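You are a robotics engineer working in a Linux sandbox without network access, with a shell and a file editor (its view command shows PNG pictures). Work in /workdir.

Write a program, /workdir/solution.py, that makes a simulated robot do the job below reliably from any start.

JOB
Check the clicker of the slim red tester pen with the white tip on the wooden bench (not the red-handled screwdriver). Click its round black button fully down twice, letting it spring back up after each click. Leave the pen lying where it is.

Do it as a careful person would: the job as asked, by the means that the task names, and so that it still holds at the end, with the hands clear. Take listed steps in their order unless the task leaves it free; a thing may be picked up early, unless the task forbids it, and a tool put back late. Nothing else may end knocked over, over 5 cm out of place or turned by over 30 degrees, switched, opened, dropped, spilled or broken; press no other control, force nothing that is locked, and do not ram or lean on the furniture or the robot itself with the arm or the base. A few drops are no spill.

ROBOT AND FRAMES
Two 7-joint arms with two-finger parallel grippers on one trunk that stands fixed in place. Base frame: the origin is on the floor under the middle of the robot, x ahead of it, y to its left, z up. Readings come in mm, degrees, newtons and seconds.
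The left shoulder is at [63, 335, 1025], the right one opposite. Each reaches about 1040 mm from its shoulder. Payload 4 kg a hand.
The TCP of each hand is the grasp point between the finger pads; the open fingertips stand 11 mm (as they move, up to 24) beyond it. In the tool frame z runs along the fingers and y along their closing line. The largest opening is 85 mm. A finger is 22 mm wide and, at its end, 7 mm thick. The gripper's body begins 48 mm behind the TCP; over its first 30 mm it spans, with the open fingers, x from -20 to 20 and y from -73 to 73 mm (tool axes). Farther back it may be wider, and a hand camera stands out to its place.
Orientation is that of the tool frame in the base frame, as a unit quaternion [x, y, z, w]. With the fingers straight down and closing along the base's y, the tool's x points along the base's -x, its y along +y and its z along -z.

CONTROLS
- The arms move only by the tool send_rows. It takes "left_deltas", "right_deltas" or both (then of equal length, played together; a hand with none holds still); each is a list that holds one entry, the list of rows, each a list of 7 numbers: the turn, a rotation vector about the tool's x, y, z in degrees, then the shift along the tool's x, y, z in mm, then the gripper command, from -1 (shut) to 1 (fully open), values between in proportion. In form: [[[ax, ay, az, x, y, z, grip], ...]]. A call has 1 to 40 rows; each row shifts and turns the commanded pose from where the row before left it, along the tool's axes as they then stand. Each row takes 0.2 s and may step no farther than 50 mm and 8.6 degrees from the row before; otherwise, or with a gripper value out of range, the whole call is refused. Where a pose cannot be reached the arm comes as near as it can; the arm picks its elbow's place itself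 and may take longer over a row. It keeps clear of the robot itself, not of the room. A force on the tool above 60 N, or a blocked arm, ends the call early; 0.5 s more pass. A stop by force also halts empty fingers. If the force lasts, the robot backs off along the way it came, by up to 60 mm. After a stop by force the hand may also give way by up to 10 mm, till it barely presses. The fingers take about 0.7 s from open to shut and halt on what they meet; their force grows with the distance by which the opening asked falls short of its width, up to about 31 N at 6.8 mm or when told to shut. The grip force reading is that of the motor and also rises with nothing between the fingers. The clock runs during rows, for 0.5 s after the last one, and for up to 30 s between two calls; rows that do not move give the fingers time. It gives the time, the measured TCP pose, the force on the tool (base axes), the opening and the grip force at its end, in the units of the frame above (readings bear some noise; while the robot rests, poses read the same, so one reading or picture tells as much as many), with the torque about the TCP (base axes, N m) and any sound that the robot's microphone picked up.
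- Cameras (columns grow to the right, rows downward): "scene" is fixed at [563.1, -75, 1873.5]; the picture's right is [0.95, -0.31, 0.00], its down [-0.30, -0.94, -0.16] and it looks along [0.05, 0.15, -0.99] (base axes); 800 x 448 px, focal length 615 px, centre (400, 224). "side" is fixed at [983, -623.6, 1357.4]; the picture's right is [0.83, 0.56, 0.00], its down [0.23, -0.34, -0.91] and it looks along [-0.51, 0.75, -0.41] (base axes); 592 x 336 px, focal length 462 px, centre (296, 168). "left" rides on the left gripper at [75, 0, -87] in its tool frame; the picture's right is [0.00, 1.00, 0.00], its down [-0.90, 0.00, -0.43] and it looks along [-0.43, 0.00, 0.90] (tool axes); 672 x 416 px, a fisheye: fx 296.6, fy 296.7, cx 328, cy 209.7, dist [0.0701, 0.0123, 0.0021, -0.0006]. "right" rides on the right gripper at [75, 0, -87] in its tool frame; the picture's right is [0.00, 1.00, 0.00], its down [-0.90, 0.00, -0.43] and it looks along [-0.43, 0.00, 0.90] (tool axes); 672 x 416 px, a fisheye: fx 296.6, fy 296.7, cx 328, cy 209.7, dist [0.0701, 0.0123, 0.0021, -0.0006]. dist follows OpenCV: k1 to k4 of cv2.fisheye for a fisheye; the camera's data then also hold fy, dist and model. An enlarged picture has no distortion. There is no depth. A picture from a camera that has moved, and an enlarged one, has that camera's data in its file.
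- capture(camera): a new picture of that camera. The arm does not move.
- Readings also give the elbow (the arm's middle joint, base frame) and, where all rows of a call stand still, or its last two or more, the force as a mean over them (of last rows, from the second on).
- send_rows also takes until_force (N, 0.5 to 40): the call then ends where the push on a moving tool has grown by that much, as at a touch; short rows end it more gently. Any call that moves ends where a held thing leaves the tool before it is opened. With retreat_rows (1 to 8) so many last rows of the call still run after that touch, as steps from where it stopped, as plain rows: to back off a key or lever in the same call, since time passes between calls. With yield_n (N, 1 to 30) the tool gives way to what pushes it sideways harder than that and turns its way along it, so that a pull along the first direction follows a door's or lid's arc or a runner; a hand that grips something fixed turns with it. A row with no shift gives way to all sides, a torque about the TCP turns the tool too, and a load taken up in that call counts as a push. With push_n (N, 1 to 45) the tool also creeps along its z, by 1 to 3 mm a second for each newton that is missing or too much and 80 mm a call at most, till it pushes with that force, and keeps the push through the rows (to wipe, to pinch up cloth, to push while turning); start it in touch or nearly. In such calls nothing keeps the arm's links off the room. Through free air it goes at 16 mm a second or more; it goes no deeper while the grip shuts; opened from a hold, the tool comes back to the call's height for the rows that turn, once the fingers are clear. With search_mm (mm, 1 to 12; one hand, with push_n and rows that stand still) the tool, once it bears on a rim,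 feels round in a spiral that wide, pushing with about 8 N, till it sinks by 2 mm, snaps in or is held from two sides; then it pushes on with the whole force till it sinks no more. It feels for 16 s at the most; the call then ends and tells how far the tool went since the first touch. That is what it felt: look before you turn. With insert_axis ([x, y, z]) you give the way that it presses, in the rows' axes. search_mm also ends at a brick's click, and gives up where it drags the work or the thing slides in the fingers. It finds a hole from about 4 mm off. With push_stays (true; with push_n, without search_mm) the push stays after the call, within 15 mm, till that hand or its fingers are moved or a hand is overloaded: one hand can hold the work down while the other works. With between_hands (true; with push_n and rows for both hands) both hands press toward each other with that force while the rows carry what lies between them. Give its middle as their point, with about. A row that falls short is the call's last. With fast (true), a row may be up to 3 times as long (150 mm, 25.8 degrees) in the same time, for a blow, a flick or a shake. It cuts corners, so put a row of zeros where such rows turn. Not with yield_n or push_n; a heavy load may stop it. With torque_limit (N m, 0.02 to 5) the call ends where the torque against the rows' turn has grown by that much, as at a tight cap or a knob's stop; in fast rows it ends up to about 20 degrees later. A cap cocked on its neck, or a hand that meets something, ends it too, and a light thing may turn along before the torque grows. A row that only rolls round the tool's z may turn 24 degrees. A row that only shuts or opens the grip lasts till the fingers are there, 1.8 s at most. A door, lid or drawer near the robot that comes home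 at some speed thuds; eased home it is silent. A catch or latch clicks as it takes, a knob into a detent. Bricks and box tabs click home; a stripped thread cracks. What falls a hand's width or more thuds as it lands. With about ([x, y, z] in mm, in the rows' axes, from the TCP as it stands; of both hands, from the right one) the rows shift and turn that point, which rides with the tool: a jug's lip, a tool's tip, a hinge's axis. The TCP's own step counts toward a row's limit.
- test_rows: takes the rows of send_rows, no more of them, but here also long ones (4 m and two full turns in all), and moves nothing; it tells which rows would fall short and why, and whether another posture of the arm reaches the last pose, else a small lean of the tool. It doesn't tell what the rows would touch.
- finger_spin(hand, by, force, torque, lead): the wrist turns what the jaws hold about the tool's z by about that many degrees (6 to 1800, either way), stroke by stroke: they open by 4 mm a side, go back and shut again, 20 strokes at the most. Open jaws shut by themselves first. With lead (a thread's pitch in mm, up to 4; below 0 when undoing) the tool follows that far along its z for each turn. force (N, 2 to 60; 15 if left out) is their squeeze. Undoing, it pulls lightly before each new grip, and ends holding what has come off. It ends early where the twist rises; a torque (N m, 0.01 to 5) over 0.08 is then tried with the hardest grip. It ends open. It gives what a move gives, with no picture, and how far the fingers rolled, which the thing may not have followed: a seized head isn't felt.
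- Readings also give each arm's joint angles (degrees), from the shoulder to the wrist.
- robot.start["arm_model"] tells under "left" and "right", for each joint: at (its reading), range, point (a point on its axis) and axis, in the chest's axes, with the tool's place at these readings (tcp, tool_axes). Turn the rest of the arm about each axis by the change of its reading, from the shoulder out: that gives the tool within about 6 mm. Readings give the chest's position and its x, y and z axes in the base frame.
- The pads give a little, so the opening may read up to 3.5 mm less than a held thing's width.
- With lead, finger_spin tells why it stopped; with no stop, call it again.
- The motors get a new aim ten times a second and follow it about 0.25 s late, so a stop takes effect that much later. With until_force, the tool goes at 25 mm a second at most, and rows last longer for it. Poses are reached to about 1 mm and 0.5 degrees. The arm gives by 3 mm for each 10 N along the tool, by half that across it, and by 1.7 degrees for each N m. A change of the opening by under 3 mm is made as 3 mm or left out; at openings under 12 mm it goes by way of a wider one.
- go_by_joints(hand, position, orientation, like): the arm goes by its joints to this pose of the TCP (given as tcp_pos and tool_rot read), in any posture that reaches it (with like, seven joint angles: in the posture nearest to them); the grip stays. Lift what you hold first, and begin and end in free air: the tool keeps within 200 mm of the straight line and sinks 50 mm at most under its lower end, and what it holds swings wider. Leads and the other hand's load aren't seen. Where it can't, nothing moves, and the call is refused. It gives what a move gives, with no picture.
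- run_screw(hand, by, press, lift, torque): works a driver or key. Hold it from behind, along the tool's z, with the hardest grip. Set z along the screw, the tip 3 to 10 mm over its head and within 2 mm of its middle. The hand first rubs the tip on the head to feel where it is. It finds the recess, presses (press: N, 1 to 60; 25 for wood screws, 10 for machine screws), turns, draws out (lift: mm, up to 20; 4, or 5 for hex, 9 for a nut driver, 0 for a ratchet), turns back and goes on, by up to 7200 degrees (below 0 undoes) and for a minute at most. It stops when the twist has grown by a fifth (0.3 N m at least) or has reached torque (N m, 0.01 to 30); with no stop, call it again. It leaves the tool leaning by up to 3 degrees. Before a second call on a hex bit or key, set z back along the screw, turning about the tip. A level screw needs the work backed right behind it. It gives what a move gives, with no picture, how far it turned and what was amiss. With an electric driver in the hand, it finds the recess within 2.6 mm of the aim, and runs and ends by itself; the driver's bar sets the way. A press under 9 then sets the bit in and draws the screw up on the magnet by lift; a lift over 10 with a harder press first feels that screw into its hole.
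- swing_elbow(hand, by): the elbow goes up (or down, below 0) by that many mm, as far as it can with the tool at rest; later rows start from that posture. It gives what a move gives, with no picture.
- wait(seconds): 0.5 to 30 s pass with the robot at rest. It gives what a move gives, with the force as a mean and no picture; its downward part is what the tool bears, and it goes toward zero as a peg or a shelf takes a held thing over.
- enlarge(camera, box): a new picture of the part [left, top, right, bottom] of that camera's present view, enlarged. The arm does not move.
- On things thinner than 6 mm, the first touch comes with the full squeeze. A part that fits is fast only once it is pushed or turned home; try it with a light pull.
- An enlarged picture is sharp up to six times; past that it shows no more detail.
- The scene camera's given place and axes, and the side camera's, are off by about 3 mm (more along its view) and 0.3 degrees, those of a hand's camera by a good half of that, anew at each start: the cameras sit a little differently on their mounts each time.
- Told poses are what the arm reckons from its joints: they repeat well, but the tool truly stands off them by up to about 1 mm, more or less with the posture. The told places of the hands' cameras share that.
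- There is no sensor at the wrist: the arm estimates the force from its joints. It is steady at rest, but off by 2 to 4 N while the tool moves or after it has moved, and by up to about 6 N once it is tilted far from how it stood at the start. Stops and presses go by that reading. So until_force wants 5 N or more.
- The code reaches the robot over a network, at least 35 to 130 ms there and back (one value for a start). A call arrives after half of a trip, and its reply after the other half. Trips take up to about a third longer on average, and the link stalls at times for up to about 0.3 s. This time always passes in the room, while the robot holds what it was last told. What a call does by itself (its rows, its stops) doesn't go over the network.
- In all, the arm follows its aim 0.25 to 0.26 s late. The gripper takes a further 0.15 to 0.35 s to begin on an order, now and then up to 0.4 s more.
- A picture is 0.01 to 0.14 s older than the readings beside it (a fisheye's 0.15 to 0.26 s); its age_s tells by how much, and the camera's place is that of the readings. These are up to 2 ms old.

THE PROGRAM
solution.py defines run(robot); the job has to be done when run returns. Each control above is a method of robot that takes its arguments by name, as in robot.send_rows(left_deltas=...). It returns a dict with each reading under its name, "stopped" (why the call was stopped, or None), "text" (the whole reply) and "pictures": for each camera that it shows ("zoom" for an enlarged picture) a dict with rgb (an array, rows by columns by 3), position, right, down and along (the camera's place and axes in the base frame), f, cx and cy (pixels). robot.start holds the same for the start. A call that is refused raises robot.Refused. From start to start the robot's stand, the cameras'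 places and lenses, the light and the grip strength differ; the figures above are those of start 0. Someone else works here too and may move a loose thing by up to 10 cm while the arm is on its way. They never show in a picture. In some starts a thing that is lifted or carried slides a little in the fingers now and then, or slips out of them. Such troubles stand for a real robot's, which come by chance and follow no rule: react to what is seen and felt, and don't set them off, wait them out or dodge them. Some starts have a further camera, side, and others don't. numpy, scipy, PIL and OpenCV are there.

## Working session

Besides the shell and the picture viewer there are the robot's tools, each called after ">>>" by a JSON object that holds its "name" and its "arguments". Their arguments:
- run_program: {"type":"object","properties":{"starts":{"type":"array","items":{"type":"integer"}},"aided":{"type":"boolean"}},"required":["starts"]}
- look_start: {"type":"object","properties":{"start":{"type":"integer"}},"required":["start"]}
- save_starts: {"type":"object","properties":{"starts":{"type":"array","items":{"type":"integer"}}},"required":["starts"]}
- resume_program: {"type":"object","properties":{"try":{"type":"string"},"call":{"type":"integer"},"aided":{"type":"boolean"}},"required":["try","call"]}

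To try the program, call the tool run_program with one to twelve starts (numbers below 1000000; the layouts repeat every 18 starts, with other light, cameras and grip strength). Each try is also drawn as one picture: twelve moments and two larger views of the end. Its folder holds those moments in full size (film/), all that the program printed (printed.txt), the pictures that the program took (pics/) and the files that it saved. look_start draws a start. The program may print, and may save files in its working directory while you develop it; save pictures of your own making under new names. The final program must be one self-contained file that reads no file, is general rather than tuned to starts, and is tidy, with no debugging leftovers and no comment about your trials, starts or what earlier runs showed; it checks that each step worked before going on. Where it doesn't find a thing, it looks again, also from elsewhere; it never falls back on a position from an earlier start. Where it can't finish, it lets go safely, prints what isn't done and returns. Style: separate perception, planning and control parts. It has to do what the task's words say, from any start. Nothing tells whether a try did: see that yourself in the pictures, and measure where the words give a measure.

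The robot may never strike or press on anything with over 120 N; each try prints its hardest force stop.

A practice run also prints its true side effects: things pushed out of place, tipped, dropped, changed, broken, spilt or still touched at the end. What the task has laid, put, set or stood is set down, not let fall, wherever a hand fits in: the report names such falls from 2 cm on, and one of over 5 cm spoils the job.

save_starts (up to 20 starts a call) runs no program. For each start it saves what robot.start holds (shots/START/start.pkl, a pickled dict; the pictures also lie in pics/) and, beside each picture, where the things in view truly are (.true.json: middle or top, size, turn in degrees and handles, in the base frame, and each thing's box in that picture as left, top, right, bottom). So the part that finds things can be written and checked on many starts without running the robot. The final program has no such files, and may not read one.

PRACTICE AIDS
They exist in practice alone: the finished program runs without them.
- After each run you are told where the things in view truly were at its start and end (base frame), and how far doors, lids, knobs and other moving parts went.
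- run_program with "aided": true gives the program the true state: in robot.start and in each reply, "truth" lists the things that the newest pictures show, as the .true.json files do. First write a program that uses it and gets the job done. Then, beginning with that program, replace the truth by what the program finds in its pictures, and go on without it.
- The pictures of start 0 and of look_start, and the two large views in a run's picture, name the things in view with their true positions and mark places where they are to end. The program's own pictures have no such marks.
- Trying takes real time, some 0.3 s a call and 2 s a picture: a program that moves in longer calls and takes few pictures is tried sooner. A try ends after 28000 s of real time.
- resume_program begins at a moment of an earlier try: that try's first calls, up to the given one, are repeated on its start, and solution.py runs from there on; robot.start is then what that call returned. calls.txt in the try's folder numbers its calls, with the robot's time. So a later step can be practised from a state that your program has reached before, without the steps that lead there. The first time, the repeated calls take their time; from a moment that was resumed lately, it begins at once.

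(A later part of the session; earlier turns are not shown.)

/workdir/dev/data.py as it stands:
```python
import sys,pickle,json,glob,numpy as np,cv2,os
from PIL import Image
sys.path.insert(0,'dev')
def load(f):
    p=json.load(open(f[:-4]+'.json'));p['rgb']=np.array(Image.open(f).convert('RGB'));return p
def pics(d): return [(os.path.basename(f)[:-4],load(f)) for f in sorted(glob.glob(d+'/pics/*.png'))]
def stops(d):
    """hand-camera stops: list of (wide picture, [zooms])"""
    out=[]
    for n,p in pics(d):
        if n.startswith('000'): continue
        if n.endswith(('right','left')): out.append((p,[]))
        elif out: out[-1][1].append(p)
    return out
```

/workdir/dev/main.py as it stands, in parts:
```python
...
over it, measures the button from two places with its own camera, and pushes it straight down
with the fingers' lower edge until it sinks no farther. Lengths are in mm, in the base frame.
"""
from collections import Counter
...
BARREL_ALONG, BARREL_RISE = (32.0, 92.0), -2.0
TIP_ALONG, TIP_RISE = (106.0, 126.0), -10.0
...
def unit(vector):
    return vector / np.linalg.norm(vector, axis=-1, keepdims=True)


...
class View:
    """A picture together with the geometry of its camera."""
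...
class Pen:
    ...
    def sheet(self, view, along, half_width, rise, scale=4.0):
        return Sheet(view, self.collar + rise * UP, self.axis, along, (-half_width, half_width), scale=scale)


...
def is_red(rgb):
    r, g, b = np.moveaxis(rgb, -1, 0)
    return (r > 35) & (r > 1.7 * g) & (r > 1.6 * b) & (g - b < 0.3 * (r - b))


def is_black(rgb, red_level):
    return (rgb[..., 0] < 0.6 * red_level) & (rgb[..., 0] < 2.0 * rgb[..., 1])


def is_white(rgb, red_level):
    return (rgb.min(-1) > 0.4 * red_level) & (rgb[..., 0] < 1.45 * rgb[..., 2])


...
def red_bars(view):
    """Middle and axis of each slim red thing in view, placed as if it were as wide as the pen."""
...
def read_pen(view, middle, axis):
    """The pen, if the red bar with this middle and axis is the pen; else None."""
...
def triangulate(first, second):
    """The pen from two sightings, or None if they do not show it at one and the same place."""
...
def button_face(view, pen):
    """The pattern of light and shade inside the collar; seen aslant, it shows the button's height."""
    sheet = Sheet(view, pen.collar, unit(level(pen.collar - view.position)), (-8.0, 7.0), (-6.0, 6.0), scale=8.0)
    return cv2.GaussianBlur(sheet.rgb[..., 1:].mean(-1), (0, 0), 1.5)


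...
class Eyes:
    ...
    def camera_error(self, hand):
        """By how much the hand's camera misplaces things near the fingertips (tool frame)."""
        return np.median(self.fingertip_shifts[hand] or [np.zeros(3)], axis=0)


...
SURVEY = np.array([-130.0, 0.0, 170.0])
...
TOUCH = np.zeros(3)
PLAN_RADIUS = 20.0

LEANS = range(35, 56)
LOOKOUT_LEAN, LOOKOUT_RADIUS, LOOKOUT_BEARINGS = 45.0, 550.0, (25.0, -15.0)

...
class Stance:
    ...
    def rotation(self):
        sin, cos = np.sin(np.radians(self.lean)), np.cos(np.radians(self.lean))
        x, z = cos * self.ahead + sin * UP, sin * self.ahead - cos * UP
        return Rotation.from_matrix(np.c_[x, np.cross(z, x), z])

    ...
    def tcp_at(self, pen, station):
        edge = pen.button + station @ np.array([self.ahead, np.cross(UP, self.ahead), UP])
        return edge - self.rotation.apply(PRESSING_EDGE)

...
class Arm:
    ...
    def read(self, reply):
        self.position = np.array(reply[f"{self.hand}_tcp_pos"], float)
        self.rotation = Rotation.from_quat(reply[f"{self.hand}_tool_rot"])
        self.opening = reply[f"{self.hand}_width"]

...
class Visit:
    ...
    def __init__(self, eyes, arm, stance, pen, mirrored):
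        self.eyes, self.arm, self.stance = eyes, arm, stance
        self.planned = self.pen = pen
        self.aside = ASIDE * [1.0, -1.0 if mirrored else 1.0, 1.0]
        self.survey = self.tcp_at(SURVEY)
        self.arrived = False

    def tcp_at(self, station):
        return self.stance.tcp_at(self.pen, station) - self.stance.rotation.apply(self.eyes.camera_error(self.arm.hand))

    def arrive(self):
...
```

View /workdir/dev/z.png

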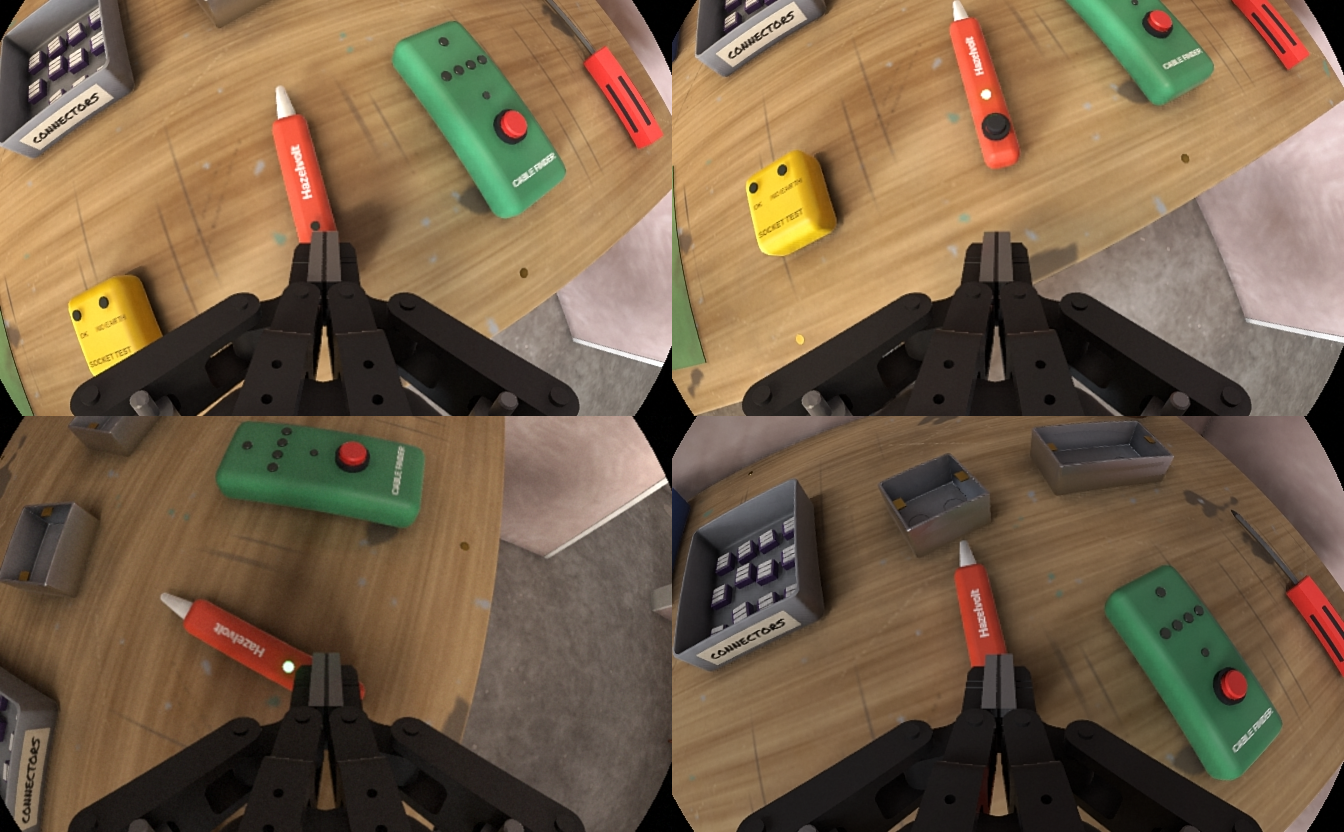

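```bash
cd /workdir && python - <<'EOF'
s=open('dev/main.py').read()
s=s.replace('''PLAN_RADIUS = 20.0
''','''
# A plan holds while the pen stays within this radius. A far camera tells heights only roughly,
# so a hand sinks no more than this below its place at the start until it has looked for itself.
PLAN_RADIUS, BLIND_DROP = 20.0, 100.0
''')
s=s.replace('''        self.survey = self.tcp_at(SURVEY)
''','''        self.survey = self.tcp_at(SURVEY)
        self.survey[2] = max(self.survey[2], arm.home[0][2] - BLIND_DROP)
''')
s=s.replace('''        return self.stance.tcp_at(self.pen, station) - self.stance.rotation.apply(self.eyes.camera_error(self.arm.hand))
''','''        error = self.stance.rotation.apply(self.eyes.camera_error(self.arm.hand))
        return self.stance.tcp_at(self.pen, station) - error
''')
s=s.replace('''LEANS = range(35, 56)
''','''# Degrees of the fingers from upright; leaning them gives the arm more reach.
LEANS = range(35, 56)
''')
s=s.replace('''with the fingers' lower edge until it sinks no farther. Lengths are in mm, in the base frame.
''','''with the fingers' lower edge until it sinks no farther. After each press it looks again to see
that the button has clicked and sprung back. Lengths are in mm, in the base frame.
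''')
open('dev/main.py','w').write(s)
EOF
awk 'length>118{print FILENAME": "FNR": "length}' dev/main.py; python -m pyflakes dev/main.py 2>&1 | head; sed -n '/--- planning/,$p' dev/main.py
```

```text
python3.13: No module named pyflakes
# --------------------------------------------------------------------------------- planning

# Stations of the pressing edge from the button's top: ahead, to the left and up.
SURVEY = np.array([-130.0, 0.0, 170.0])
ASIDE = np.array([-87.0, 70.0, 55.0])
BEHIND = np.array([-87.0, 0.0, 25.0])
HOVER = np.array([0.0, 0.0, 25.0])
TOUCH = np.zeros(3)

# A plan holds while the pen stays within this radius. A far camera tells heights only roughly,
# so a hand sinks no more than this below its place at the start until it has looked for itself.
PLAN_RADIUS, BLIND_DROP = 20.0, 100.0

# Degrees of the fingers from upright; leaning them gives the arm more reach.
LEANS = range(35, 56)
LOOKOUT_LEAN, LOOKOUT_RADIUS, LOOKOUT_BEARINGS = 45.0, 550.0, (25.0, -15.0)


@dataclass
class Limb:
    """The measures of one arm."""
    hand: str
    shoulder: np.ndarray
    wrist_reach: float
    hand_length: float
    swing_sense: float

    @classmethod
    def of(cls, start, hand):
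        model = start["arm_model"][hand]
        shoulder, elbow, wrist = np.array(model["point"])[[1, 3, 5]]
        return cls(hand, start["chest position"] + shoulder @ np.array(start["chest axes"]),
                   0.95 * (np.linalg.norm(elbow - shoulder) + np.linalg.norm(wrist - elbow)),
                   np.linalg.norm(model["tcp"] - wrist), np.sign(model["axis"][0][2]))


@dataclass
class Stance:
    """An arm stretched out along `ahead`, its fingers leaning forward and its camera on top."""
    limb: Limb
    ahead: np.ndarray
    lean: float

    @property
    def rotation(self):
        sin, cos = np.sin(np.radians(self.lean)), np.cos(np.radians(self.lean))
        x, z = cos * self.ahead + sin * UP, sin * self.ahead - cos * UP
        return Rotation.from_matrix(np.c_[x, np.cross(z, x), z])

    @property
    def joints(self):
        """Rough joint angles: the elbow up and the wrist untwisted, far from all limits."""
        bearing = np.degrees(np.arctan2(self.ahead[1], self.ahead[0]))
        return [float(self.limb.swing_sense * bearing), 35.0, 0.0, 70.0, 0.0, 45.0, 0.0]

    def tcp_at(self, pen, station):
        edge = pen.button + station @ np.array([self.ahead, np.cross(UP, self.ahead), UP])
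        return edge - self.rotation.apply(PRESSING_EDGE)

    def shortfall(self, pen):
        """By how much the wrist would have to go beyond its easy reach."""
        wrist = self.tcp_at(pen, HOVER) - self.rotation.apply([0.0, 0.0, self.limb.hand_length])
        return max(0.0, np.linalg.norm(wrist - self.limb.shoulder) - self.limb.wrist_reach)


def plan_stance(limbs, pen, faults):
    """The most upright stance in line with the pen; a hand that failed twice lets the other try."""
    stances = [Stance(limb, unit(level(pen.button - limb.shoulder)), lean) for limb in limbs for lean in LEANS]
    return min(stances, key=lambda s: (s.shortfall(pen), faults[s.limb.hand] // 2,
                                       s.lean - 10.0 * s.ahead @ pen.axis))


def plan_lookouts(limb, height):
    """Stances and TCP positions from which this hand's camera sweeps the space before the robot."""
    for bearing in np.radians(LOOKOUT_BEARINGS) * -np.sign(limb.shoulder[1]):
        ahead = np.array([np.cos(bearing), np.sin(bearing), 0.0])
        yield Stance(limb, ahead, LOOKOUT_LEAN), level(limb.shoulder) + LOOKOUT_RADIUS * ahead + height * UP


# ---------------------------------------------------------------------------------- control

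SHUT = -1.0
TRAVEL_STEP, ARRIVAL = 25.0, 3.0
GUARD_FORCE = 25.0
PUSH_STEP, PUSH_DEPTH = 3.0, 15.0
# The button is at its stop once the fingers sink no more although the arm is told to go so much
# lower that it pushes with over twice the force of the button's spring.
STOP_SINK, STOP_LAG = 0.6, 8.0


class Arm:
    """Moves one hand with its fingers shut. `aim` and `attitude` are the pose it was last told."""

    def __init__(self, robot, hand):
        self.robot, self.hand = robot, hand
        self.read(robot.start)
        self.aim, self.attitude = self.position, self.rotation
        self.home = (self.position, self.rotation, robot.start[f"{hand}_joint angles"])
        self.at_home = True
        self.heard_click = False

    def read(self, reply):
        self.position = np.array(reply[f"{self.hand}_tcp_pos"], float)
        self.rotation = Rotation.from_quat(reply[f"{self.hand}_tool_rot"])
        self.opening = reply[f"{self.hand}_width"]

    def call(self, control, **arguments):
        """Runs a control and tells whether it went to its end."""
        try:
            reply = control(**arguments)
        except self.robot.Refused as refusal:
            raise Setback(f"the {self.hand} arm refused a move ({refusal})") from refusal
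        self.read(reply)
        self.heard_click |= any("heard" in line and "click" in line for line in reply["text"].splitlines())
        if reply["stopped"] or "out of reach" in reply["text"]:
            self.aim = self.position
            return False
        return True

    def send(self, target, step, **options):
        """Goes straight toward the target and rests for a row."""
        shift = self.attitude.inv().apply(target - self.aim)
        count = int(np.clip(np.ceil(np.linalg.norm(shift) / step - 1e-6), 1, 39))
        rows = [[0.0, 0.0, 0.0, *(shift / count).tolist(), SHUT]] * count + [[0.0] * 6 + [SHUT]]
        self.aim = target
        return self.call(self.robot.send_rows, **{f"{self.hand}_deltas": [rows]}, **options)

    def check_arrival(self, target):
        if np.linalg.norm(self.position - target) > ARRIVAL:
            raise Setback(f"the {self.hand} hand did not get where it was sent")

    def shut(self):
        if self.opening > 5.0:
            self.call(self.robot.send_rows, **{f"{self.hand}_deltas": [[[0.0] * 6 + [SHUT]]]})
        if self.opening > 5.0:
            raise Setback(f"the {self.hand} fingers did not shut")

    def swing_to(self, position, rotation, joints):
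        """Goes by the joints, through free air."""
        arrived = self.call(self.robot.go_by_joints, hand=self.hand, position=position.tolist(),
                            orientation=rotation.as_quat().tolist(), like=list(joints))
        self.aim, self.attitude = (position, rotation) if arrived else (self.position, self.rotation)
        self.at_home = False
        self.check_arrival(position)

    def go_home(self):
        if not self.at_home:
            self.swing_to(*self.home)
            self.at_home = True

    def move_to(self, target):
        self.send(target, TRAVEL_STEP)
        self.check_arrival(target)

    def feel_to(self, target):
        """Goes slowly, and stops at a touch."""
        self.send(target, TRAVEL_STEP, until_force=GUARD_FORCE / 2)
        self.check_arrival(target)

    def rise_to(self, height):
        if self.position[2] < height - ARRIVAL:
            self.move_to(level(self.aim) + height * UP)

    def push_down(self, top):
        """Pushes straight down on what stands at `top`; tells whether that came to a hard stop."""
        self.heard_click = False
        target = top - 2 * PUSH_STEP * UP
        while self.position[2] > top[2] - PUSH_DEPTH:
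            height = self.position[2]
            if not self.send(target, PUSH_STEP, until_force=GUARD_FORCE):
                return False
            if height - self.position[2] < STOP_SINK and self.position[2] - target[2] > STOP_LAG:
                return True
            target = target - PUSH_STEP * UP
        return False


@dataclass
class Inspection:
    """The pen as measured from close by."""
    pen: Pen
    face: np.ndarray
    red_level: float
    lamp_lit: bool


@dataclass
class Press:
    """What was seen before a press, and what was heard and felt during it."""
    before: Inspection
    heard: bool = False
    bottomed: bool = False


class Visit:
    """One hand's work at the place where the pen was last seen."""

    def __init__(self, eyes, arm, stance, pen, mirrored):
        self.eyes, self.arm, self.stance = eyes, arm, stance
        self.planned = self.pen = pen
        self.aside = ASIDE * [1.0, -1.0 if mirrored else 1.0, 1.0]
        self.survey = self.tcp_at(SURVEY)
        self.survey[2] = max(self.survey[2], arm.home[0][2] - BLIND_DROP)
        self.arrived = False

    def tcp_at(self, station):
        error = self.stance.rotation.apply(self.eyes.camera_error(self.arm.hand))
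        return self.stance.tcp_at(self.pen, station) - error

    def arrive(self):
        self.arm.shut()
        self.arm.swing_to(self.survey, self.stance.rotation, self.stance.joints)
        self.arrived = True
        self.look()

    def look(self):
        view = self.eyes.capture(self.arm.hand)
        sighting = self.eyes.find_pen(self.arm.hand, view, near=self.pen.collar)
        if sighting is None:
            raise Setback("the hand's camera does not show the pen")
        if np.linalg.norm(level(sighting.pen.collar - self.planned.collar)) > PLAN_RADIUS:
            raise Setback("the pen is not where it was seen")
        self.pen = sighting.pen
        self.eyes.study_fingertips(self.arm.hand, view, self.arm.position, self.arm.rotation)
        return view, sighting

    def inspect(self):
        """Measures the pen from two places, and reads its button and its lamp."""
        self.arm.move_to(self.tcp_at(self.aside))
        _, first = self.look()
        self.arm.feel_to(self.tcp_at(BEHIND))
        view, second = self.look()
        pen = triangulate(first, second)
        if pen is None:
            raise Setback("two looks at the pen disagree")
        self.pen = pen
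        return Inspection(pen, self.eyes.read_button(self.arm.hand, view, pen), second.red_level, second.lamp_lit)

    def take_aim(self, inspection):
        self.arm.feel_to(self.tcp_at(HOVER))
        if not shows_pen(self.eyes.capture(self.arm.hand), inspection.pen, inspection.red_level):
            raise Setback("the pen is no longer under the fingers")

    def press(self):
        """Pushes the button down and lets it go; tells whether a click was heard and a stop felt."""
        bottomed = self.arm.push_down(self.tcp_at(TOUCH))
        self.arm.rise_to(self.tcp_at(HOVER)[2])
        return self.arm.heard_click, bottomed

    def leave(self):
        if self.arrived:
            self.arm.rise_to(self.tcp_at(HOVER)[2])
            self.arm.move_to(self.survey)


class Job:
    """Makes the clicks and keeps count of them through all setbacks."""

    def __init__(self, robot):
        self.eyes = Eyes(robot)
        self.limbs = [Limb.of(robot.start, hand) for hand in HANDS]
        self.arms = {hand: Arm(robot, hand) for hand in HANDS}
        self.faults = Counter()
        self.unchecked_press = None
        self.clicks = []

    def cameras(self):
        """Offers one camera after another, and moves the hands so as to give each a new view."""
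        for arm in self.arms.values():
            if not arm.at_home:
                yield arm.hand
                arm.go_home()
        yield from self.eyes.fixed_cameras
        height = max(arm.position[2] for arm in self.arms.values())
        for limb in self.limbs:
            arm = self.arms[limb.hand]
            arm.shut()
            for stance, position in plan_lookouts(limb, height):
                arm.swing_to(position, stance.rotation, stance.joints)
                yield arm.hand
            arm.go_home()
        yield from self.eyes.fixed_cameras

    def search(self):
        for camera in self.cameras():
            sighting = self.eyes.find_pen(camera, self.eyes.capture(camera))
            if sighting:
                return sighting.pen
        raise Setback("the pen was not found")

    def plan_visit(self):
        pen = self.search()
        stance = plan_stance(self.limbs, pen, self.faults)
        hand = stance.limb.hand
        for arm in self.arms.values():
            if arm.hand != hand:
                arm.go_home()
        return Visit(self.eyes, self.arms[hand], stance, pen, mirrored=self.faults[hand] % 2)

    def check_press(self, after):
        """A press counts if it was heard or has switched the lamp, and the button is up again."""
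        press = self.unchecked_press
        if not same_face(press.before.face, after.face):
            raise Setback("the button was not seen to spring back up")
        self.unchecked_press = None
        if not press.heard and after.lamp_lit == press.before.lamp_lit:
            raise Setback("a press did not click the button")
        self.clicks.append(press)

    def make_clicks(self, visit):
        while True:
            inspection = visit.inspect()
            if self.unchecked_press:
                self.check_press(inspection)
            if len(self.clicks) == CLICKS:
                return
            visit.take_aim(inspection)
            press = self.unchecked_press = Press(inspection)
            press.heard, press.bottomed = visit.press()

    def work(self):
        for attempt in range(1, ATTEMPTS + 1):
            visit = self.plan_visit()
            try:
                visit.arrive()
                self.make_clicks(visit)
                break
            except Setback as setback:
                if attempt == ATTEMPTS:
                    raise
                print(f"Looking again: {setback}.")
                self.faults[visit.arm.hand] += 1
            finally:
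                visit.leave()
        if not all(press.bottomed for press in self.clicks):
            raise Setback("the button was not felt to go fully down each time")


def run(robot):
    job = Job(robot)
    try:
        job.work()
    except Setback as setback:
        print(f"Not done: {setback}. {len(job.clicks)} of {CLICKS} clicks are confirmed.")
    else:
        print(f"Done: the button went fully down and sprang back up {CLICKS} times.")
```

```bash
cd /workdir && cp dev/main.py solution.py && python -c "
import random;random.seed(5)
print([18*random.randrange(10,55000)+k for k in range(36)])"
```

```text
[734976, 301501, 875216, 423111, 938218, 814667, 872988, 769345, 625436, 34389, 549460, 915545, 293970, 765751, 61358, 185217, 133738, 438767, 553518, 291061, 449354, 641631, 120478, 677237, 294324, 15667, 862730, 255861, 481672, 329897, 214986, 903487, 459608, 188475, 899008, 940553]
```

>>> {"name": "run_program", "arguments": {"starts": [1008,20341,305264,41763,518422,62879,734046,85147,906218,100377,211384,322391], "aided": false}}

```text
start 1008: the program ran to its end; ended at 59 s after 46 calls; force stops 0; side effects: none; picture: runs/013_start1008/film.png
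truly, at the start (base frame, mm): volt stick button middle [851.0, -30.0, 906.0], slid to -0.0 (shut 0.0, open 4.0); pipe bender lever middle [346.0, 338.0, 935.0], turned to 0.0 degrees (shut 0.0, open 100.0); green pipe rag middle [608.0, 283.0, 882.0], its own corners [[471.0, 301.0, 881.0], [592.0, 146.0, 881.0], [736.0, 277.0, 881.0], [634.0, 411.0, 881.0]], 96% lying open; socket tester middle [757.0, 92.0, 886.0], turned -45.0 degrees
truly, at the end (base frame, mm): volt stick button middle [850.0, -30.0, 906.0], slid to -0.0 (shut 0.0, open 4.0); socket tester middle [757.0, 92.0, 886.0], turned -45.0 degrees; volt stick middle [894.0, 1.0, 890.0], turned 35.0 degrees; pipe bender lever middle [346.0, 338.0, 935.0], turned to 0.0 degrees (shut 0.0, open 100.0); cable detector button middle [976.0, -116.0, 917.0], slid to -0.0 (shut 0.0, open 4.0); green pipe rag middle [608.0, 283.0, 882.0], its own corners [[471.0, 301.0, 881.0], [592.0, 146.0, 881.0], [736.0, 277.0, 881.0], [634.0, 411.0, 881.0]], 96% lying open; cable detector middle [990.0, -99.0, 895.0], turned -40.0 degrees; lever connector middle [932.0, 206.0, 889.0], turned -47.0 degrees; lever connector middle [914.0, 227.0, 889.0], turned -41.0 degrees; lever connector middle [869.0, 261.0, 889.0], turned -51.0 degrees; lever connector middle [895.0, 249.0, 889.0], turned -36.0 degrees; single steel back box middle [1054.0, 134.0, 897.0], turned -35.0 degrees; red screwdriver middle [1117.0, -212.0, 894.0], turned 50.0 degrees
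truly, parts that move: volt stick button slides from 0 (shut) to 4 (open) mm: -0 at the start, -0 to 4 on the way, -0 at the end; pipe bender lever turns from 0 (shut) to 100 (open) degrees: 0 at the start, 0 to 0 on the way, 0 at the end; cable detector button slides from 0 (shut) to 4 (open) mm: -0 at the start, -0 to -0 on the way, -0 at the end
Done: the button went fully down and sprang back up 2 times.

start 20341: the program ran to its end; ended at 57 s after 48 calls; force stops 0; side effects: none; picture: runs/013_start20341/film.png
truly, at the start (base frame, mm): volt stick button middle [816.0, -65.0, 906.0], slid to -0.0 (shut 0.0, open 4.0); pipe bender lever middle [311.0, 302.0, 935.0], turned to 0.0 degrees (shut 0.0, open 100.0); green pipe rag middle [573.0, 247.0, 882.0], its own corners [[436.0, 265.0, 881.0], [557.0, 110.0, 881.0], [700.0, 242.0, 881.0], [599.0, 376.0, 881.0]], 96% lying open; socket tester middle [721.0, 57.0, 886.0], turned -45.0 degrees
truly, at the end (base frame, mm): volt stick button middle [814.0, -65.0, 906.0], slid to -0.0 (shut 0.0, open 4.0); socket tester middle [721.0, 57.0, 886.0], turned -45.0 degrees; volt stick middle [858.0, -35.0, 890.0], turned 35.0 degrees; cable detector button middle [940.0, -151.0, 917.0], slid to -0.0 (shut 0.0, open 4.0); pipe bender lever middle [311.0, 302.0, 935.0], turned to 0.0 degrees (shut 0.0, open 100.0); cable detector middle [955.0, -134.0, 895.0], turned -40.0 degrees; green pipe rag middle [573.0, 247.0, 882.0], its own corners [[436.0, 265.0, 881.0], [557.0, 110.0, 881.0], [700.0, 242.0, 881.0], [599.0, 376.0, 881.0]], 96% lying open; lever connector middle [897.0, 170.0, 889.0], turned -47.0 degrees; lever connector middle [879.0, 192.0, 889.0], turned -41.0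 degrees; lever connector middle [860.0, 214.0, 889.0], turned -36.0 degrees; single steel back box middle [1018.0, 99.0, 897.0], turned -35.0 degrees; red screwdriver middle [1082.0, -247.0, 894.0], turned 50.0 degrees; lever connector middle [928.0, 205.0, 889.0], turned -41.0 degrees; lever connector middle [905.0, 221.0, 889.0], turned -46.0 degrees; grey parts tray middle [898.0, 233.0, 900.0], turned -44.0 degrees
truly, parts that move: volt stick button slides from 0 (shut) to 4 (open) mm: -0 at the start, -0 to 4 on the way, -0 at the end; pipe bender lever turns from 0 (shut) to 100 (open) degrees: 0 at the start, 0 to 0 on the way, 0 at the end; cable detector button slides from 0 (shut) to 4 (open) mm: -0 at the start, -0 to -0 on the way, -0 at the end
Done: the button went fully down and sprang back up 2 times.

start 305264: the program ran to its end; ended at 56 s after 45 calls; force stops 0; side effects: none; picture: runs/013_start305264/film.png
truly, at the start (base frame, mm): volt stick button middle [816.0, 5.0, 906.0], slid to -0.0 (shut 0.0, open 4.0); pipe bender lever middle [311.0, 373.0, 935.0], turned to 0.0 degrees (shut 0.0, open 100.0); green pipe rag middle [573.0, 318.0, 882.0], its own corners [[436.0, 336.0, 881.0], [557.0, 181.0, 881.0], [700.0, 313.0, 881.0], [599.0, 446.0, 881.0]], 96% lying open; socket tester middle [721.0, 127.0, 886.0], turned -45.0 degrees
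truly, at the end (base frame, mm): volt stick button middle [815.0, 5.0, 906.0], slid to -0.0 (shut 0.0, open 4.0); volt stick middle [859.0, 36.0, 890.0], turned 35.0 degrees; socket tester middle [721.0, 127.0, 886.0], turned -45.0 degrees; cable detector button middle [940.0, -80.0, 917.0], slid to -0.0 (shut 0.0, open 4.0); pipe bender lever middle [311.0, 373.0, 935.0], turned to 0.0 degrees (shut 0.0, open 100.0); cable detector middle [955.0, -63.0, 895.0], turned -40.0 degrees; green pipe rag middle [573.0, 318.0, 882.0], its own corners [[436.0, 336.0, 881.0], [557.0, 181.0, 881.0], [700.0, 313.0, 881.0], [599.0, 446.0, 881.0]], 96% lying open; lever connector middle [897.0, 241.0, 889.0], turned -47.0 degrees; lever connector middle [879.0, 263.0, 889.0], turned -41.0 degrees; lever connector middle [860.0, 285.0, 889.0], turned -36.0 degrees; red screwdriver middle [1082.0, -177.0, 894.0], turned 50.0 degrees; single steel back box middle [1018.0, 170.0, 897.0], turned -35.0 degrees; lever connector middle [928.0, 276.0, 889.0], turned -41.0 degrees; lever connector middle [905.0, 292.0, 889.0], turned -46.0 degrees; grey parts tray middle [898.0, 304.0, 900.0], turned -44.0 degrees
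truly, parts that move: volt stick button slides from 0 (shut) to 4 (open) mm: -0 at the start, -0 to 4 on the way, -0 at the end; pipe bender lever turns from 0 (shut) to 100 (open) degrees: 0 at the start, 0 to 0 on the way, 0 at the end; cable detector button slides from 0 (shut) to 4 (open) mm: -0 at the start, -0 to -0 on the way, -0 at the end
Done: the button went fully down and sprang back up 2 times.

start 41763: the program ran to its end; ended at 56 s after 47 calls; force stops 0; side effects: none; picture: runs/013_start41763/film.png
truly, at the start (base frame, mm): volt stick button middle [851.0, -30.0, 906.0], slid to -0.0 (shut 0.0, open 4.0); pipe bender lever middle [346.0, 338.0, 935.0], turned to 0.0 degrees (shut 0.0, open 100.0); green pipe rag middle [608.0, 283.0, 882.0], its own corners [[471.0, 301.0, 881.0], [592.0, 146.0, 881.0], [736.0, 278.0, 881.0], [634.0, 411.0, 881.0]], 96% lying open
truly, at the end (base frame, mm): volt stick button middle [850.0, -30.0, 906.0], slid to -0.0 (shut 0.0, open 4.0); socket tester middle [757.0, 92.0, 886.0], turned -45.0 degrees; volt stick middle [894.0, 1.0, 890.0], turned 35.0 degrees; cable detector button middle [976.0, -116.0, 917.0], slid to -0.0 (shut 0.0, open 4.0); pipe bender lever middle [346.0, 338.0, 935.0], turned to 0.0 degrees (shut 0.0, open 100.0); cable detector middle [990.0, -99.0, 895.0], turned -40.0 degrees; lever connector middle [932.0, 206.0, 889.0], turned -47.0 degrees; lever connector middle [914.0, 227.0, 889.0], turned -41.0 degrees; lever connector middle [869.0, 261.0, 889.0], turned -51.0 degrees; lever connector middle [895.0, 250.0, 889.0], turned -36.0 degrees; green pipe rag middle [608.0, 283.0, 882.0], its own corners [[471.0, 301.0, 881.0], [592.0,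 146.0, 881.0], [736.0, 278.0, 881.0], [634.0, 411.0, 881.0]], 96% lying open; single steel back box middle [1054.0, 135.0, 897.0], turned -35.0 degrees; red screwdriver middle [1117.0, -212.0, 894.0], turned 50.0 degrees; lever connector middle [964.0, 241.0, 889.0], turned -41.0 degrees; lever connector middle [940.0, 257.0, 889.0], turned -46.0 degrees; grey parts tray middle [933.0, 269.0, 900.0], turned -44.0 degrees
truly, parts that move: volt stick button slides from 0 (shut) to 4 (open) mm: -0 at the start, -0 to 4 on the way, -0 at the end; pipe bender lever turns from 0 (shut) to 100 (open) degrees: 0 at the start, 0 to 0 on the way, 0 at the end; cable detector button slides from 0 (shut) to 4 (open) mm: -0 at the start, -0 to -0 on the way, -0 at the end
Done: the button went fully down and sprang back up 2 times.

start 518422: the program ran to its end; ended at 60 s after 48 calls; force stops 0; side effects: none; picture: runs/013_start518422/film.png
truly, at the start (base frame, mm): volt stick button middle [816.0, -65.0, 906.0], slid to -0.0 (shut 0.0, open 4.0); pipe bender lever middle [311.0, 302.0, 935.0], turned to 0.0 degrees (shut 0.0, open 100.0); green pipe rag middle [573.0, 247.0, 882.0], its own corners [[436.0, 265.0, 881.0], [557.0, 110.0, 881.0], [700.0, 242.0, 881.0], [599.0, 376.0, 881.0]], 96% lying open
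truly, at the end (base frame, mm): volt stick button middle [814.0, -66.0, 906.0], slid to -0.0 (shut 0.0, open 4.0); socket tester middle [721.0, 57.0, 886.0], turned -45.0 degrees; volt stick middle [858.0, -35.0, 890.0], turned 35.0 degrees; pipe bender lever middle [311.0, 302.0, 935.0], turned to 0.0 degrees (shut 0.0, open 100.0); cable detector button middle [940.0, -151.0, 917.0], slid to -0.0 (shut 0.0, open 4.0); cable detector middle [955.0, -134.0, 895.0], turned -40.0 degrees; green pipe rag middle [573.0, 247.0, 882.0], its own corners [[436.0, 265.0, 881.0], [557.0, 110.0, 881.0], [700.0, 242.0, 881.0], [599.0, 376.0, 881.0]], 96% lying open; lever connector middle [897.0, 170.0, 889.0], turned -47.0 degrees; lever connector middle [879.0, 192.0, 889.0], turned -41.0 degrees; lever connector middle [833.0, 226.0, 889.0], turned -51.0 degrees; lever connector middle [860.0, 214.0, 889.0], turned -36.0 degrees; single steel back box middle [1018.0, 99.0, 897.0], turned -35.0 degrees; lever connector middle [905.0, 221.0, 889.0], turned -46.0 degrees; lever connector middle [928.0, 205.0, 889.0], turned -41.0 degrees; grey parts tray middle [898.0, 233.0, 900.0], turned -44.0 degrees; red screwdriver middle [1082.0, -247.0, 894.0], turned 50.0 degrees
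truly, parts that move: volt stick button slides from 0 (shut) to 4 (open) mm: -0 at the start, -0 to 4 on the way, -0 at the end; pipe bender lever turns from 0 (shut) to 100 (open) degrees: 0 at the start, 0 to 0 on the way, 0 at the end; cable detector button slides from 0 (shut) to 4 (open) mm: -0 at the start, -0 to -0 on the way, -0 at the end
Done: the button went fully down and sprang back up 2 times.

start 62879: the program ran to its end; ended at 60 s after 49 calls; force stops 0; side effects: none; picture: runs/013_start62879/film.png
truly, at the start (base frame, mm): volt stick button middle [816.0, 5.0, 906.0], slid to -0.0 (shut 0.0, open 4.0); pipe bender lever middle [311.0, 373.0, 935.0], turned to 0.0 degrees (shut 0.0, open 100.0); green pipe rag middle [573.0, 318.0, 882.0], its own corners [[436.0, 336.0, 881.0], [557.0, 181.0, 881.0], [700.0, 313.0, 881.0], [599.0, 446.0, 881.0]], 96% lying open; socket tester middle [721.0, 127.0, 886.0], turned -45.0 degrees
truly, at the end (base frame, mm): volt stick button middle [814.0, 5.0, 906.0], slid to -0.0 (shut 0.0, open 4.0); volt stick middle [858.0, 35.0, 890.0], turned 35.0 degrees; socket tester middle [721.0, 127.0, 886.0], turned -45.0 degrees; pipe bender lever middle [311.0, 373.0, 935.0], turned to 0.0 degrees (shut 0.0, open 100.0); green pipe rag middle [573.0, 318.0, 882.0], its own corners [[436.0, 336.0, 881.0], [557.0, 181.0, 881.0], [700.0, 313.0, 881.0], [599.0, 446.0, 881.0]], 96% lying open; cable detector button middle [940.0, -80.0, 917.0], slid to -0.0 (shut 0.0, open 4.0); cable detector middle [955.0, -64.0, 895.0], turned -40.0 degrees; lever connector middle [897.0, 241.0, 889.0], turned -47.0 degrees; lever connector middle [879.0, 262.0, 889.0], turned -41.0 degrees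; lever connector middle [860.0, 285.0, 889.0], turned -36.0 degrees; single steel back box middle [1018.0, 170.0, 897.0], turned -35.0 degrees; red screwdriver middle [1082.0, -177.0, 894.0], turned 50.0 degrees
truly, parts that move: volt stick button slides from 0 (shut) to 4 (open) mm: -0 at the start, -0 to 4 on the way, -0 at the end; pipe bender lever turns from 0 (shut) to 100 (open) degrees: 0 at the start, 0 to 0 on the way, 0 at the end; cable detector button slides from 0 (shut) to 4 (open) mm: -0 at the start, -0 to -0 on the way, -0 at the end
Done: the button went fully down and sprang back up 2 times.

start 734046: the program ran to its end; ended at 57 s after 49 calls; force stops 0; side effects: none; picture: runs/013_start734046/film.png
truly, at the start (base frame, mm): volt stick button middle [851.0, -30.0, 906.0], slid to -0.0 (shut 0.0, open 4.0); pipe bender lever middle [346.0, 338.0, 935.0], turned to 0.0 degrees (shut 0.0, open 100.0); green pipe rag middle [608.0, 283.0, 882.0], its own corners [[471.0, 301.0, 881.0], [592.0, 146.0, 881.0], [736.0, 278.0, 881.0], [634.0, 411.0, 881.0]], 96% lying open; socket tester middle [757.0, 92.0, 886.0], turned -45.0 degrees
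truly, at the end (base frame, mm): volt stick button middle [851.0, -30.0, 906.0], slid to -0.0 (shut 0.0, open 4.0); socket tester middle [757.0, 92.0, 886.0], turned -45.0 degrees; volt stick middle [895.0, 1.0, 890.0], turned 35.0 degrees; pipe bender lever middle [346.0, 338.0, 935.0], turned to 0.0 degrees (shut 0.0, open 100.0); cable detector button middle [976.0, -116.0, 917.0], slid to -0.0 (shut 0.0, open 4.0); cable detector middle [990.0, -99.0, 895.0], turned -40.0 degrees; green pipe rag middle [608.0, 283.0, 882.0], its own corners [[471.0, 301.0, 881.0], [592.0, 146.0, 881.0], [736.0, 278.0, 881.0], [634.0, 411.0, 881.0]], 96% lying open; lever connector middle [932.0, 206.0, 889.0], turned -47.0 degrees; lever connector middle [914.0, 227.0, 889.0], turned -41.0 degrees; lever connector middle [895.0, 250.0, 889.0], turned -36.0 degrees; single steel back box middle [1054.0, 135.0, 897.0], turned -35.0 degrees; lever connector middle [940.0, 257.0, 889.0], turned -46.0 degrees; lever connector middle [964.0, 241.0, 889.0], turned -41.0 degrees; red screwdriver middle [1117.0, -212.0, 894.0], turned 50.0 degrees
truly, parts that move: volt stick button slides from 0 (shut) to 4 (open) mm: -0 at the start, -0 to 4 on the way, -0 at the end; pipe bender lever turns from 0 (shut) to 100 (open) degrees: 0 at the start, 0 to 0 on the way, 0 at the end; cable detector button slides from 0 (shut) to 4 (open) mm: -0 at the start, -0 to -0 on the way, -0 at the end
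Done: the button went fully down and sprang back up 2 times.

start 85147: the program ran to its end; ended at 55 s after 46 calls; force stops 0; side effects: none; picture: runs/013_start85147/film.png
truly, at the start (base frame, mm): volt stick button middle [816.0, -65.0, 906.0], slid to -0.0 (shut 0.0, open 4.0); pipe bender lever middle [311.0, 302.0, 935.0], turned to 0.0 degrees (shut 0.0, open 100.0); green pipe rag middle [573.0, 247.0, 882.0], its own corners [[436.0, 265.0, 881.0], [557.0, 110.0, 881.0], [700.0, 242.0, 881.0], [599.0, 376.0, 881.0]], 96% lying open
truly, at the end (base frame, mm): volt stick button middle [813.0, -66.0, 906.0], slid to -0.0 (shut 0.0, open 4.0); socket tester middle [721.0, 57.0, 886.0], turned -45.0 degrees; volt stick middle [857.0, -35.0, 890.0], turned 35.0 degrees; pipe bender lever middle [311.0, 302.0, 935.0], turned to 0.0 degrees (shut 0.0, open 100.0); cable detector button middle [940.0, -151.0, 917.0], slid to -0.0 (shut 0.0, open 4.0); cable detector middle [955.0, -134.0, 895.0], turned -40.0 degrees; green pipe rag middle [573.0, 247.0, 882.0], its own corners [[436.0, 265.0, 881.0], [557.0, 110.0, 881.0], [700.0, 242.0, 881.0], [599.0, 376.0, 881.0]], 96% lying open; lever connector middle [897.0, 170.0, 889.0], turned -47.0 degrees; lever connector middle [879.0, 192.0, 889.0], turned -41.0 degrees; lever connector middle [833.0, 226.0, 889.0], turned -51.0 degrees; lever connector middle [860.0, 214.0, 889.0], turned -36.0 degrees; single steel back box middle [1018.0, 99.0, 897.0], turned -35.0 degrees; lever connector middle [905.0, 221.0, 889.0], turned -46.0 degrees; lever connector middle [928.0, 205.0, 889.0], turned -41.0 degrees; grey parts tray middle [898.0, 233.0, 900.0], turned -44.0 degrees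; red screwdriver middle [1082.0, -247.0, 894.0], turned 50.0 degrees
truly, parts that move: volt stick button slides from 0 (shut) to 4 (open) mm: -0 at the start, -0 to 4 on the way, -0 at the end; pipe bender lever turns from 0 (shut) to 100 (open) degrees: 0 at the start, 0 to 0 on the way, 0 at the end; cable detector button slides from 0 (shut) to 4 (open) mm: -0 at the start, -0 to -0 on the way, -0 at the end
Done: the button went fully down and sprang back up 2 times.

start 906218: the program ran to its end; ended at 54 s after 46 calls; force stops 0; side effects: none; picture: runs/013_start906218/film.png
truly, at the start (base frame, mm): volt stick button middle [816.0, 5.0, 906.0], slid to -0.0 (shut 0.0, open 4.0); pipe bender lever middle [311.0, 373.0, 935.0], turned to 0.0 degrees (shut 0.0, open 100.0); green pipe rag middle [573.0, 318.0, 882.0], its own corners [[436.0, 336.0, 881.0], [557.0, 181.0, 881.0], [700.0, 313.0, 881.0], [599.0, 446.0, 881.0]], 96% lying open; socket tester middle [721.0, 127.0, 886.0], turned -45.0 degrees
truly, at the end (base frame, mm): volt stick button middle [815.0, 5.0, 906.0], slid to -0.0 (shut 0.0, open 4.0); volt stick middle [859.0, 36.0, 890.0], turned 35.0 degrees; socket tester middle [721.0, 127.0, 886.0], turned -45.0 degrees; pipe bender lever middle [311.0, 373.0, 935.0], turned to 0.0 degrees (shut 0.0, open 100.0); cable detector button middle [940.0, -80.0, 917.0], slid to -0.0 (shut 0.0, open 4.0); green pipe rag middle [573.0, 318.0, 882.0], its own corners [[436.0, 336.0, 881.0], [557.0, 181.0, 881.0], [700.0, 313.0, 881.0], [599.0, 446.0, 881.0]], 96% lying open; cable detector middle [955.0, -63.0, 895.0], turned -40.0 degrees; lever connector middle [897.0, 241.0, 889.0], turned -47.0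 degrees; lever connector middle [879.0, 263.0, 889.0], turned -41.0 degrees; lever connector middle [860.0, 285.0, 889.0], turned -36.0 degrees; lever connector middle [833.0, 297.0, 889.0], turned -51.0 degrees; single steel back box middle [1018.0, 170.0, 897.0], turned -35.0 degrees; red screwdriver middle [1082.0, -177.0, 894.0], turned 50.0 degrees; lever connector middle [928.0, 276.0, 889.0], turned -41.0 degrees; lever connector middle [905.0, 292.0, 889.0], turned -46.0 degrees; grey parts tray middle [898.0, 304.0, 900.0], turned -44.0 degrees
truly, parts that move: volt stick button slides from 0 (shut) to 4 (open) mm: -0 at the start, -0 to 4 on the way, -0 at the end; pipe bender lever turns from 0 (shut) to 100 (open) degrees: 0 at the start, 0 to 0 on the way, 0 at the end; cable detector button slides from 0 (shut) to 4 (open) mm: -0 at the start, -0 to -0 on the way, -0 at the end
Done: the button went fully down and sprang back up 2 times.

start 100377: the program ran to its end; ended at 55 s after 45 calls; force stops 0; side effects: none; picture: runs/013_start100377/film.png
truly, at the start (base frame, mm): volt stick button middle [851.0, -30.0, 906.0], slid to -0.0 (shut 0.0, open 4.0); pipe bender lever middle [346.0, 338.0, 935.0], turned to 0.0 degrees (shut 0.0, open 100.0); green pipe rag middle [608.0, 283.0, 882.0], its own corners [[471.0, 301.0, 881.0], [592.0, 146.0, 881.0], [736.0, 278.0, 881.0], [634.0, 411.0, 881.0]], 96% lying open
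truly, at the end (base frame, mm): volt stick button middle [850.0, -31.0, 906.0], slid to -0.0 (shut 0.0, open 4.0); socket tester middle [757.0, 92.0, 886.0], turned -45.0 degrees; volt stick middle [894.0, 0.0, 890.0], turned 35.0 degrees; cable detector button middle [976.0, -116.0, 917.0], slid to -0.0 (shut 0.0, open 4.0); pipe bender lever middle [346.0, 338.0, 935.0], turned to 0.0 degrees (shut 0.0, open 100.0); cable detector middle [990.0, -99.0, 895.0], turned -40.0 degrees; lever connector middle [932.0, 206.0, 889.0], turned -47.0 degrees; lever connector middle [914.0, 227.0, 889.0], turned -41.0 degrees; green pipe rag middle [608.0, 283.0, 882.0], its own corners [[471.0, 301.0, 881.0], [592.0, 146.0, 881.0], [736.0, 278.0, 881.0], [634.0, 411.0, 881.0]], 96% lying open; lever connector middle [895.0, 250.0, 889.0], turned -36.0 degrees; single steel back box middle [1054.0, 135.0, 897.0], turned -35.0 degrees; red screwdriver middle [1117.0, -212.0, 894.0], turned 50.0 degrees; lever connector middle [964.0, 241.0, 889.0], turned -41.0 degrees; lever connector middle [940.0, 257.0, 889.0], turned -46.0 degrees
truly, parts that move: volt stick button slides from 0 (shut) to 4 (open) mm: -0 at the start, -0 to 4 on the way, -0 at the end; pipe bender lever turns from 0 (shut) to 100 (open) degrees: 0 at the start, 0 to 0 on the way, 0 at the end; cable detector button slides from 0 (shut) to 4 (open) mm: -0 at the start, -0 to -0 on the way, -0 at the end
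Done: the button went fully down and sprang back up 2 times.

start 211384: the program ran to its end; ended at 58 s after 46 calls; force stops 0; side effects: none; picture: runs/013_start211384/film.png
truly, at the start (base frame, mm): volt stick button middle [816.0, -65.0, 906.0], slid to -0.0 (shut 0.0, open 4.0); pipe bender lever middle [311.0, 302.0, 935.0], turned to 0.0 degrees (shut 0.0, open 100.0); green pipe rag middle [573.0, 248.0, 882.0], its own corners [[436.0, 265.0, 881.0], [557.0, 111.0, 881.0], [700.0, 242.0, 881.0], [599.0, 376.0, 881.0]], 96% lying open; socket tester middle [721.0, 57.0, 886.0], turned -45.0 degrees
truly, at the end (base frame, mm): volt stick button middle [813.0, -65.0, 906.0], slid to -0.0 (shut 0.0, open 4.0); socket tester middle [721.0, 57.0, 886.0], turned -45.0 degrees; volt stick middle [857.0, -35.0, 890.0], turned 35.0 degrees; pipe bender lever middle [311.0, 302.0, 935.0], turned to 0.0 degrees (shut 0.0, open 100.0); green pipe rag middle [573.0, 248.0, 882.0], its own corners [[436.0, 265.0, 881.0], [557.0, 111.0, 881.0], [700.0, 242.0, 881.0], [599.0, 376.0, 881.0]], 96% lying open; cable detector button middle [940.0, -151.0, 917.0], slid to -0.0 (shut 0.0, open 4.0); cable detector middle [955.0, -134.0, 895.0], turned -40.0 degrees; lever connector middle [897.0, 171.0, 889.0], turned -47.0 degrees; lever connector middle [879.0, 192.0, 889.0], turned -41.0 degrees; lever connector middle [833.0, 226.0, 889.0], turned -51.0 degrees; lever connector middle [860.0, 214.0, 889.0], turned -36.0 degrees; single steel back box middle [1018.0, 99.0, 897.0], turned -35.0 degrees
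truly, parts that move: volt stick button slides from 0 (shut) to 4 (open) mm: -0 at the start, -0 to 4 on the way, -0 at the end; pipe bender lever turns from 0 (shut) to 100 (open) degrees: 0 at the start, 0 to 0 on the way, 0 at the end; cable detector button slides from 0 (shut) to 4 (open) mm: -0 at the start, -0 to -0 on the way, -0 at the end
Done: the button went fully down and sprang back up 2 times.

start 322391: the program ran to its end; ended at 59 s after 46 calls; force stops 0; side effects: none; picture: runs/013_start322391/film.png
truly, at the start (base frame, mm): volt stick button middle [816.0, 5.0, 906.0], slid to -0.0 (shut 0.0, open 4.0); pipe bender lever middle [311.0, 373.0, 935.0], turned to 0.0 degrees (shut 0.0, open 100.0); green pipe rag middle [573.0, 318.0, 882.0], its own corners [[436.0, 336.0, 881.0], [557.0, 181.0, 881.0], [700.0, 313.0, 881.0], [599.0, 446.0, 881.0]], 96% lying open; socket tester middle [721.0, 127.0, 886.0], turned -45.0 degrees
truly, at the end (base frame, mm): volt stick button middle [815.0, 5.0, 906.0], slid to -0.0 (shut 0.0, open 4.0); pipe bender lever middle [311.0, 373.0, 935.0], turned to 0.0 degrees (shut 0.0, open 100.0); socket tester middle [721.0, 127.0, 886.0], turned -45.0 degrees; volt stick middle [859.0, 36.0, 890.0], turned 35.0 degrees; green pipe rag middle [573.0, 318.0, 882.0], its own corners [[436.0, 336.0, 881.0], [557.0, 181.0, 881.0], [700.0, 313.0, 881.0], [599.0, 446.0, 881.0]], 96% lying open; cable detector button middle [940.0, -80.0, 917.0], slid to -0.0 (shut 0.0, open 4.0); cable detector middle [955.0, -63.0, 895.0], turned -40.0 degrees; lever connector middle [897.0, 241.0, 889.0], turned -47.0 degrees; lever connector middle [879.0, 263.0, 889.0], turned -41.0 degrees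; lever connector middle [833.0, 297.0, 889.0], turned -51.0 degrees; lever connector middle [860.0, 285.0, 889.0], turned -36.0 degrees; single steel back box middle [1018.0, 170.0, 897.0], turned -35.0 degrees; red screwdriver middle [1082.0, -177.0, 894.0], turned 50.0 degrees
truly, parts that move: volt stick button slides from 0 (shut) to 4 (open) mm: -0 at the start, -0 to 4 on the way, -0 at the end; pipe bender lever turns from 0 (shut) to 100 (open) degrees: 0 at the start, 0 to 0 on the way, 0 at the end; cable detector button slides from 0 (shut) to 4 (open) mm: -0 at the start, -0 to -0 on the way, -0 at the end
Done: the button went fully down and sprang back up 2 times.
```

```bash
cd /workdir && cat > dev/audit.py <<'EOF'
from data import *
from main import *
import main
np.set_printoptions(suppress=True,precision=2,linewidth=200)
cols=[]
for d in sorted(glob.glob(f'runs/{sys.argv[1]}_start*')):
    st=[s for s in stops(d)]
    G=[]
    for wide,zooms in st:
        g=None
        if zooms:
            for b in red_bars(View(wide)):
                g=read_pen(View(zooms[0]),*b)
                if g: break
        G.append(g)
    # order: S, (A,B,H), (A,B,H), (A,B)
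    if len(st)!=9: print(d,'stops',len(st));continue
    lamp=[];gap=[];size=[];faces=[];tiles=[];hov=[]
    for k in (1,4,7):
        a,b=G[k],G[k+1];z=View(st[k+1][1][0]);pen=triangulate(a,b)
        rays=[unit(s.pen.collar-s.eye) for s in(a,b)]
        (s,t),*_=np.linalg.lstsq(np.c_[rays[0],-rays[1]],b.eye-a.eye,rcond=None)
        gap.append(np.linalg.norm(a.eye+s*rays[0]-b.eye-t*rays[1]));size.append(np.linalg.norm(pen.collar-b.pen.collar)/t)
        lamp.append(np.median(b.pen.sheet(z,(23.5,26.5),1.5,-1).rgb[...,1])/b.red_level)
        faces.append(button_face(View(st[k+1][1][-1]),pen))
        tiles.append(np.rot90(pen.sheet(z,(-16,34),16,0,scale=3.3).rgb))
        if k<7:
            v=View(st[k+2][0]);ba=pen.sheet(v,BARREL_ALONG,9.,BARREL_RISE);ti=pen.sheet(v,TIP_ALONG,7.,TIP_RISE)
            hov+= [is_red(ba.rgb[ba.seen&~is_black(ba.rgb,b.red_level)]).mean(),is_white(ti.rgb,b.red_level).mean()]
    like=[cv2.matchTemplate(faces[i+1],faces[i][12:-12,12:-12],cv2.TM_CCOEFF_NORMED).max() for i in(0,1)]
    print(d[14:].rjust(7),'lamp',np.array(lamp),'gap %.1f size %.3f face %.2f'%(max(gap),max(size),min(like)),'barrel %.2f tip %.2f'%(min(hov[::2]),min(hov[1::2])),'red %.0f'%b.red_level)
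    cols.append(np.vstack(tiles))
Image.fromarray(np.hstack(cols).clip(0,255).astype(np.uint8)).save('dev/z.png')
EOF
python dev/audit.py 013
```

```text
 100377 lamp [0.23 1.56 0.23] gap 0.3 size 0.006 face 0.99 barrel 0.84 tip 0.70 red 163
   1008 lamp [0.25 1.29 0.25] gap 0.2 size 0.007 face 1.00 barrel 0.83 tip 0.74 red 206
  20341 lamp [0.24 1.49 0.24] gap 0.6 size 0.009 face 1.00 barrel 0.84 tip 0.74 red 175
 211384 lamp [0.23 1.49 0.23] gap 0.3 size 0.017 face 1.00 barrel 0.84 tip 0.73 red 171
 305264 lamp [0.24 1.35 0.24] gap 0.2 size 0.011 face 0.99 barrel 0.83 tip 0.74 red 174
 322391 lamp [0.25 1.39 0.24] gap 0.1 size 0.015 face 0.99 barrel 0.84 tip 0.74 red 157
  41763 lamp [0.23 1.65 0.23] gap 0.4 size 0.006 face 0.99 barrel 0.84 tip 0.72 red 147
 518422 lamp [0.22 1.44 0.22] gap 0.2 size 0.010 face 1.00 barrel 0.85 tip 0.70 red 165
  62879 lamp [0.25 1.16 0.24] gap 0.7 size 0.016 face 1.00 barrel 0.84 tip 0.67 red 197
 734046 lamp [0.24 1.33 0.23] gap 0.6 size 0.003 face 0.99 barrel 0.84 tip 0.68 red 181
  85147 lamp [0.24 1.54 0.24] gap 0.3 size 0.005 face 1.00 barrel 0.84 tip 0.73 red 171
 906218 lamp [0.24 1.55 0.24] gap 0.6 size 0.004 face 1.00 barrel 0.84 tip 0.71 red 169
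```

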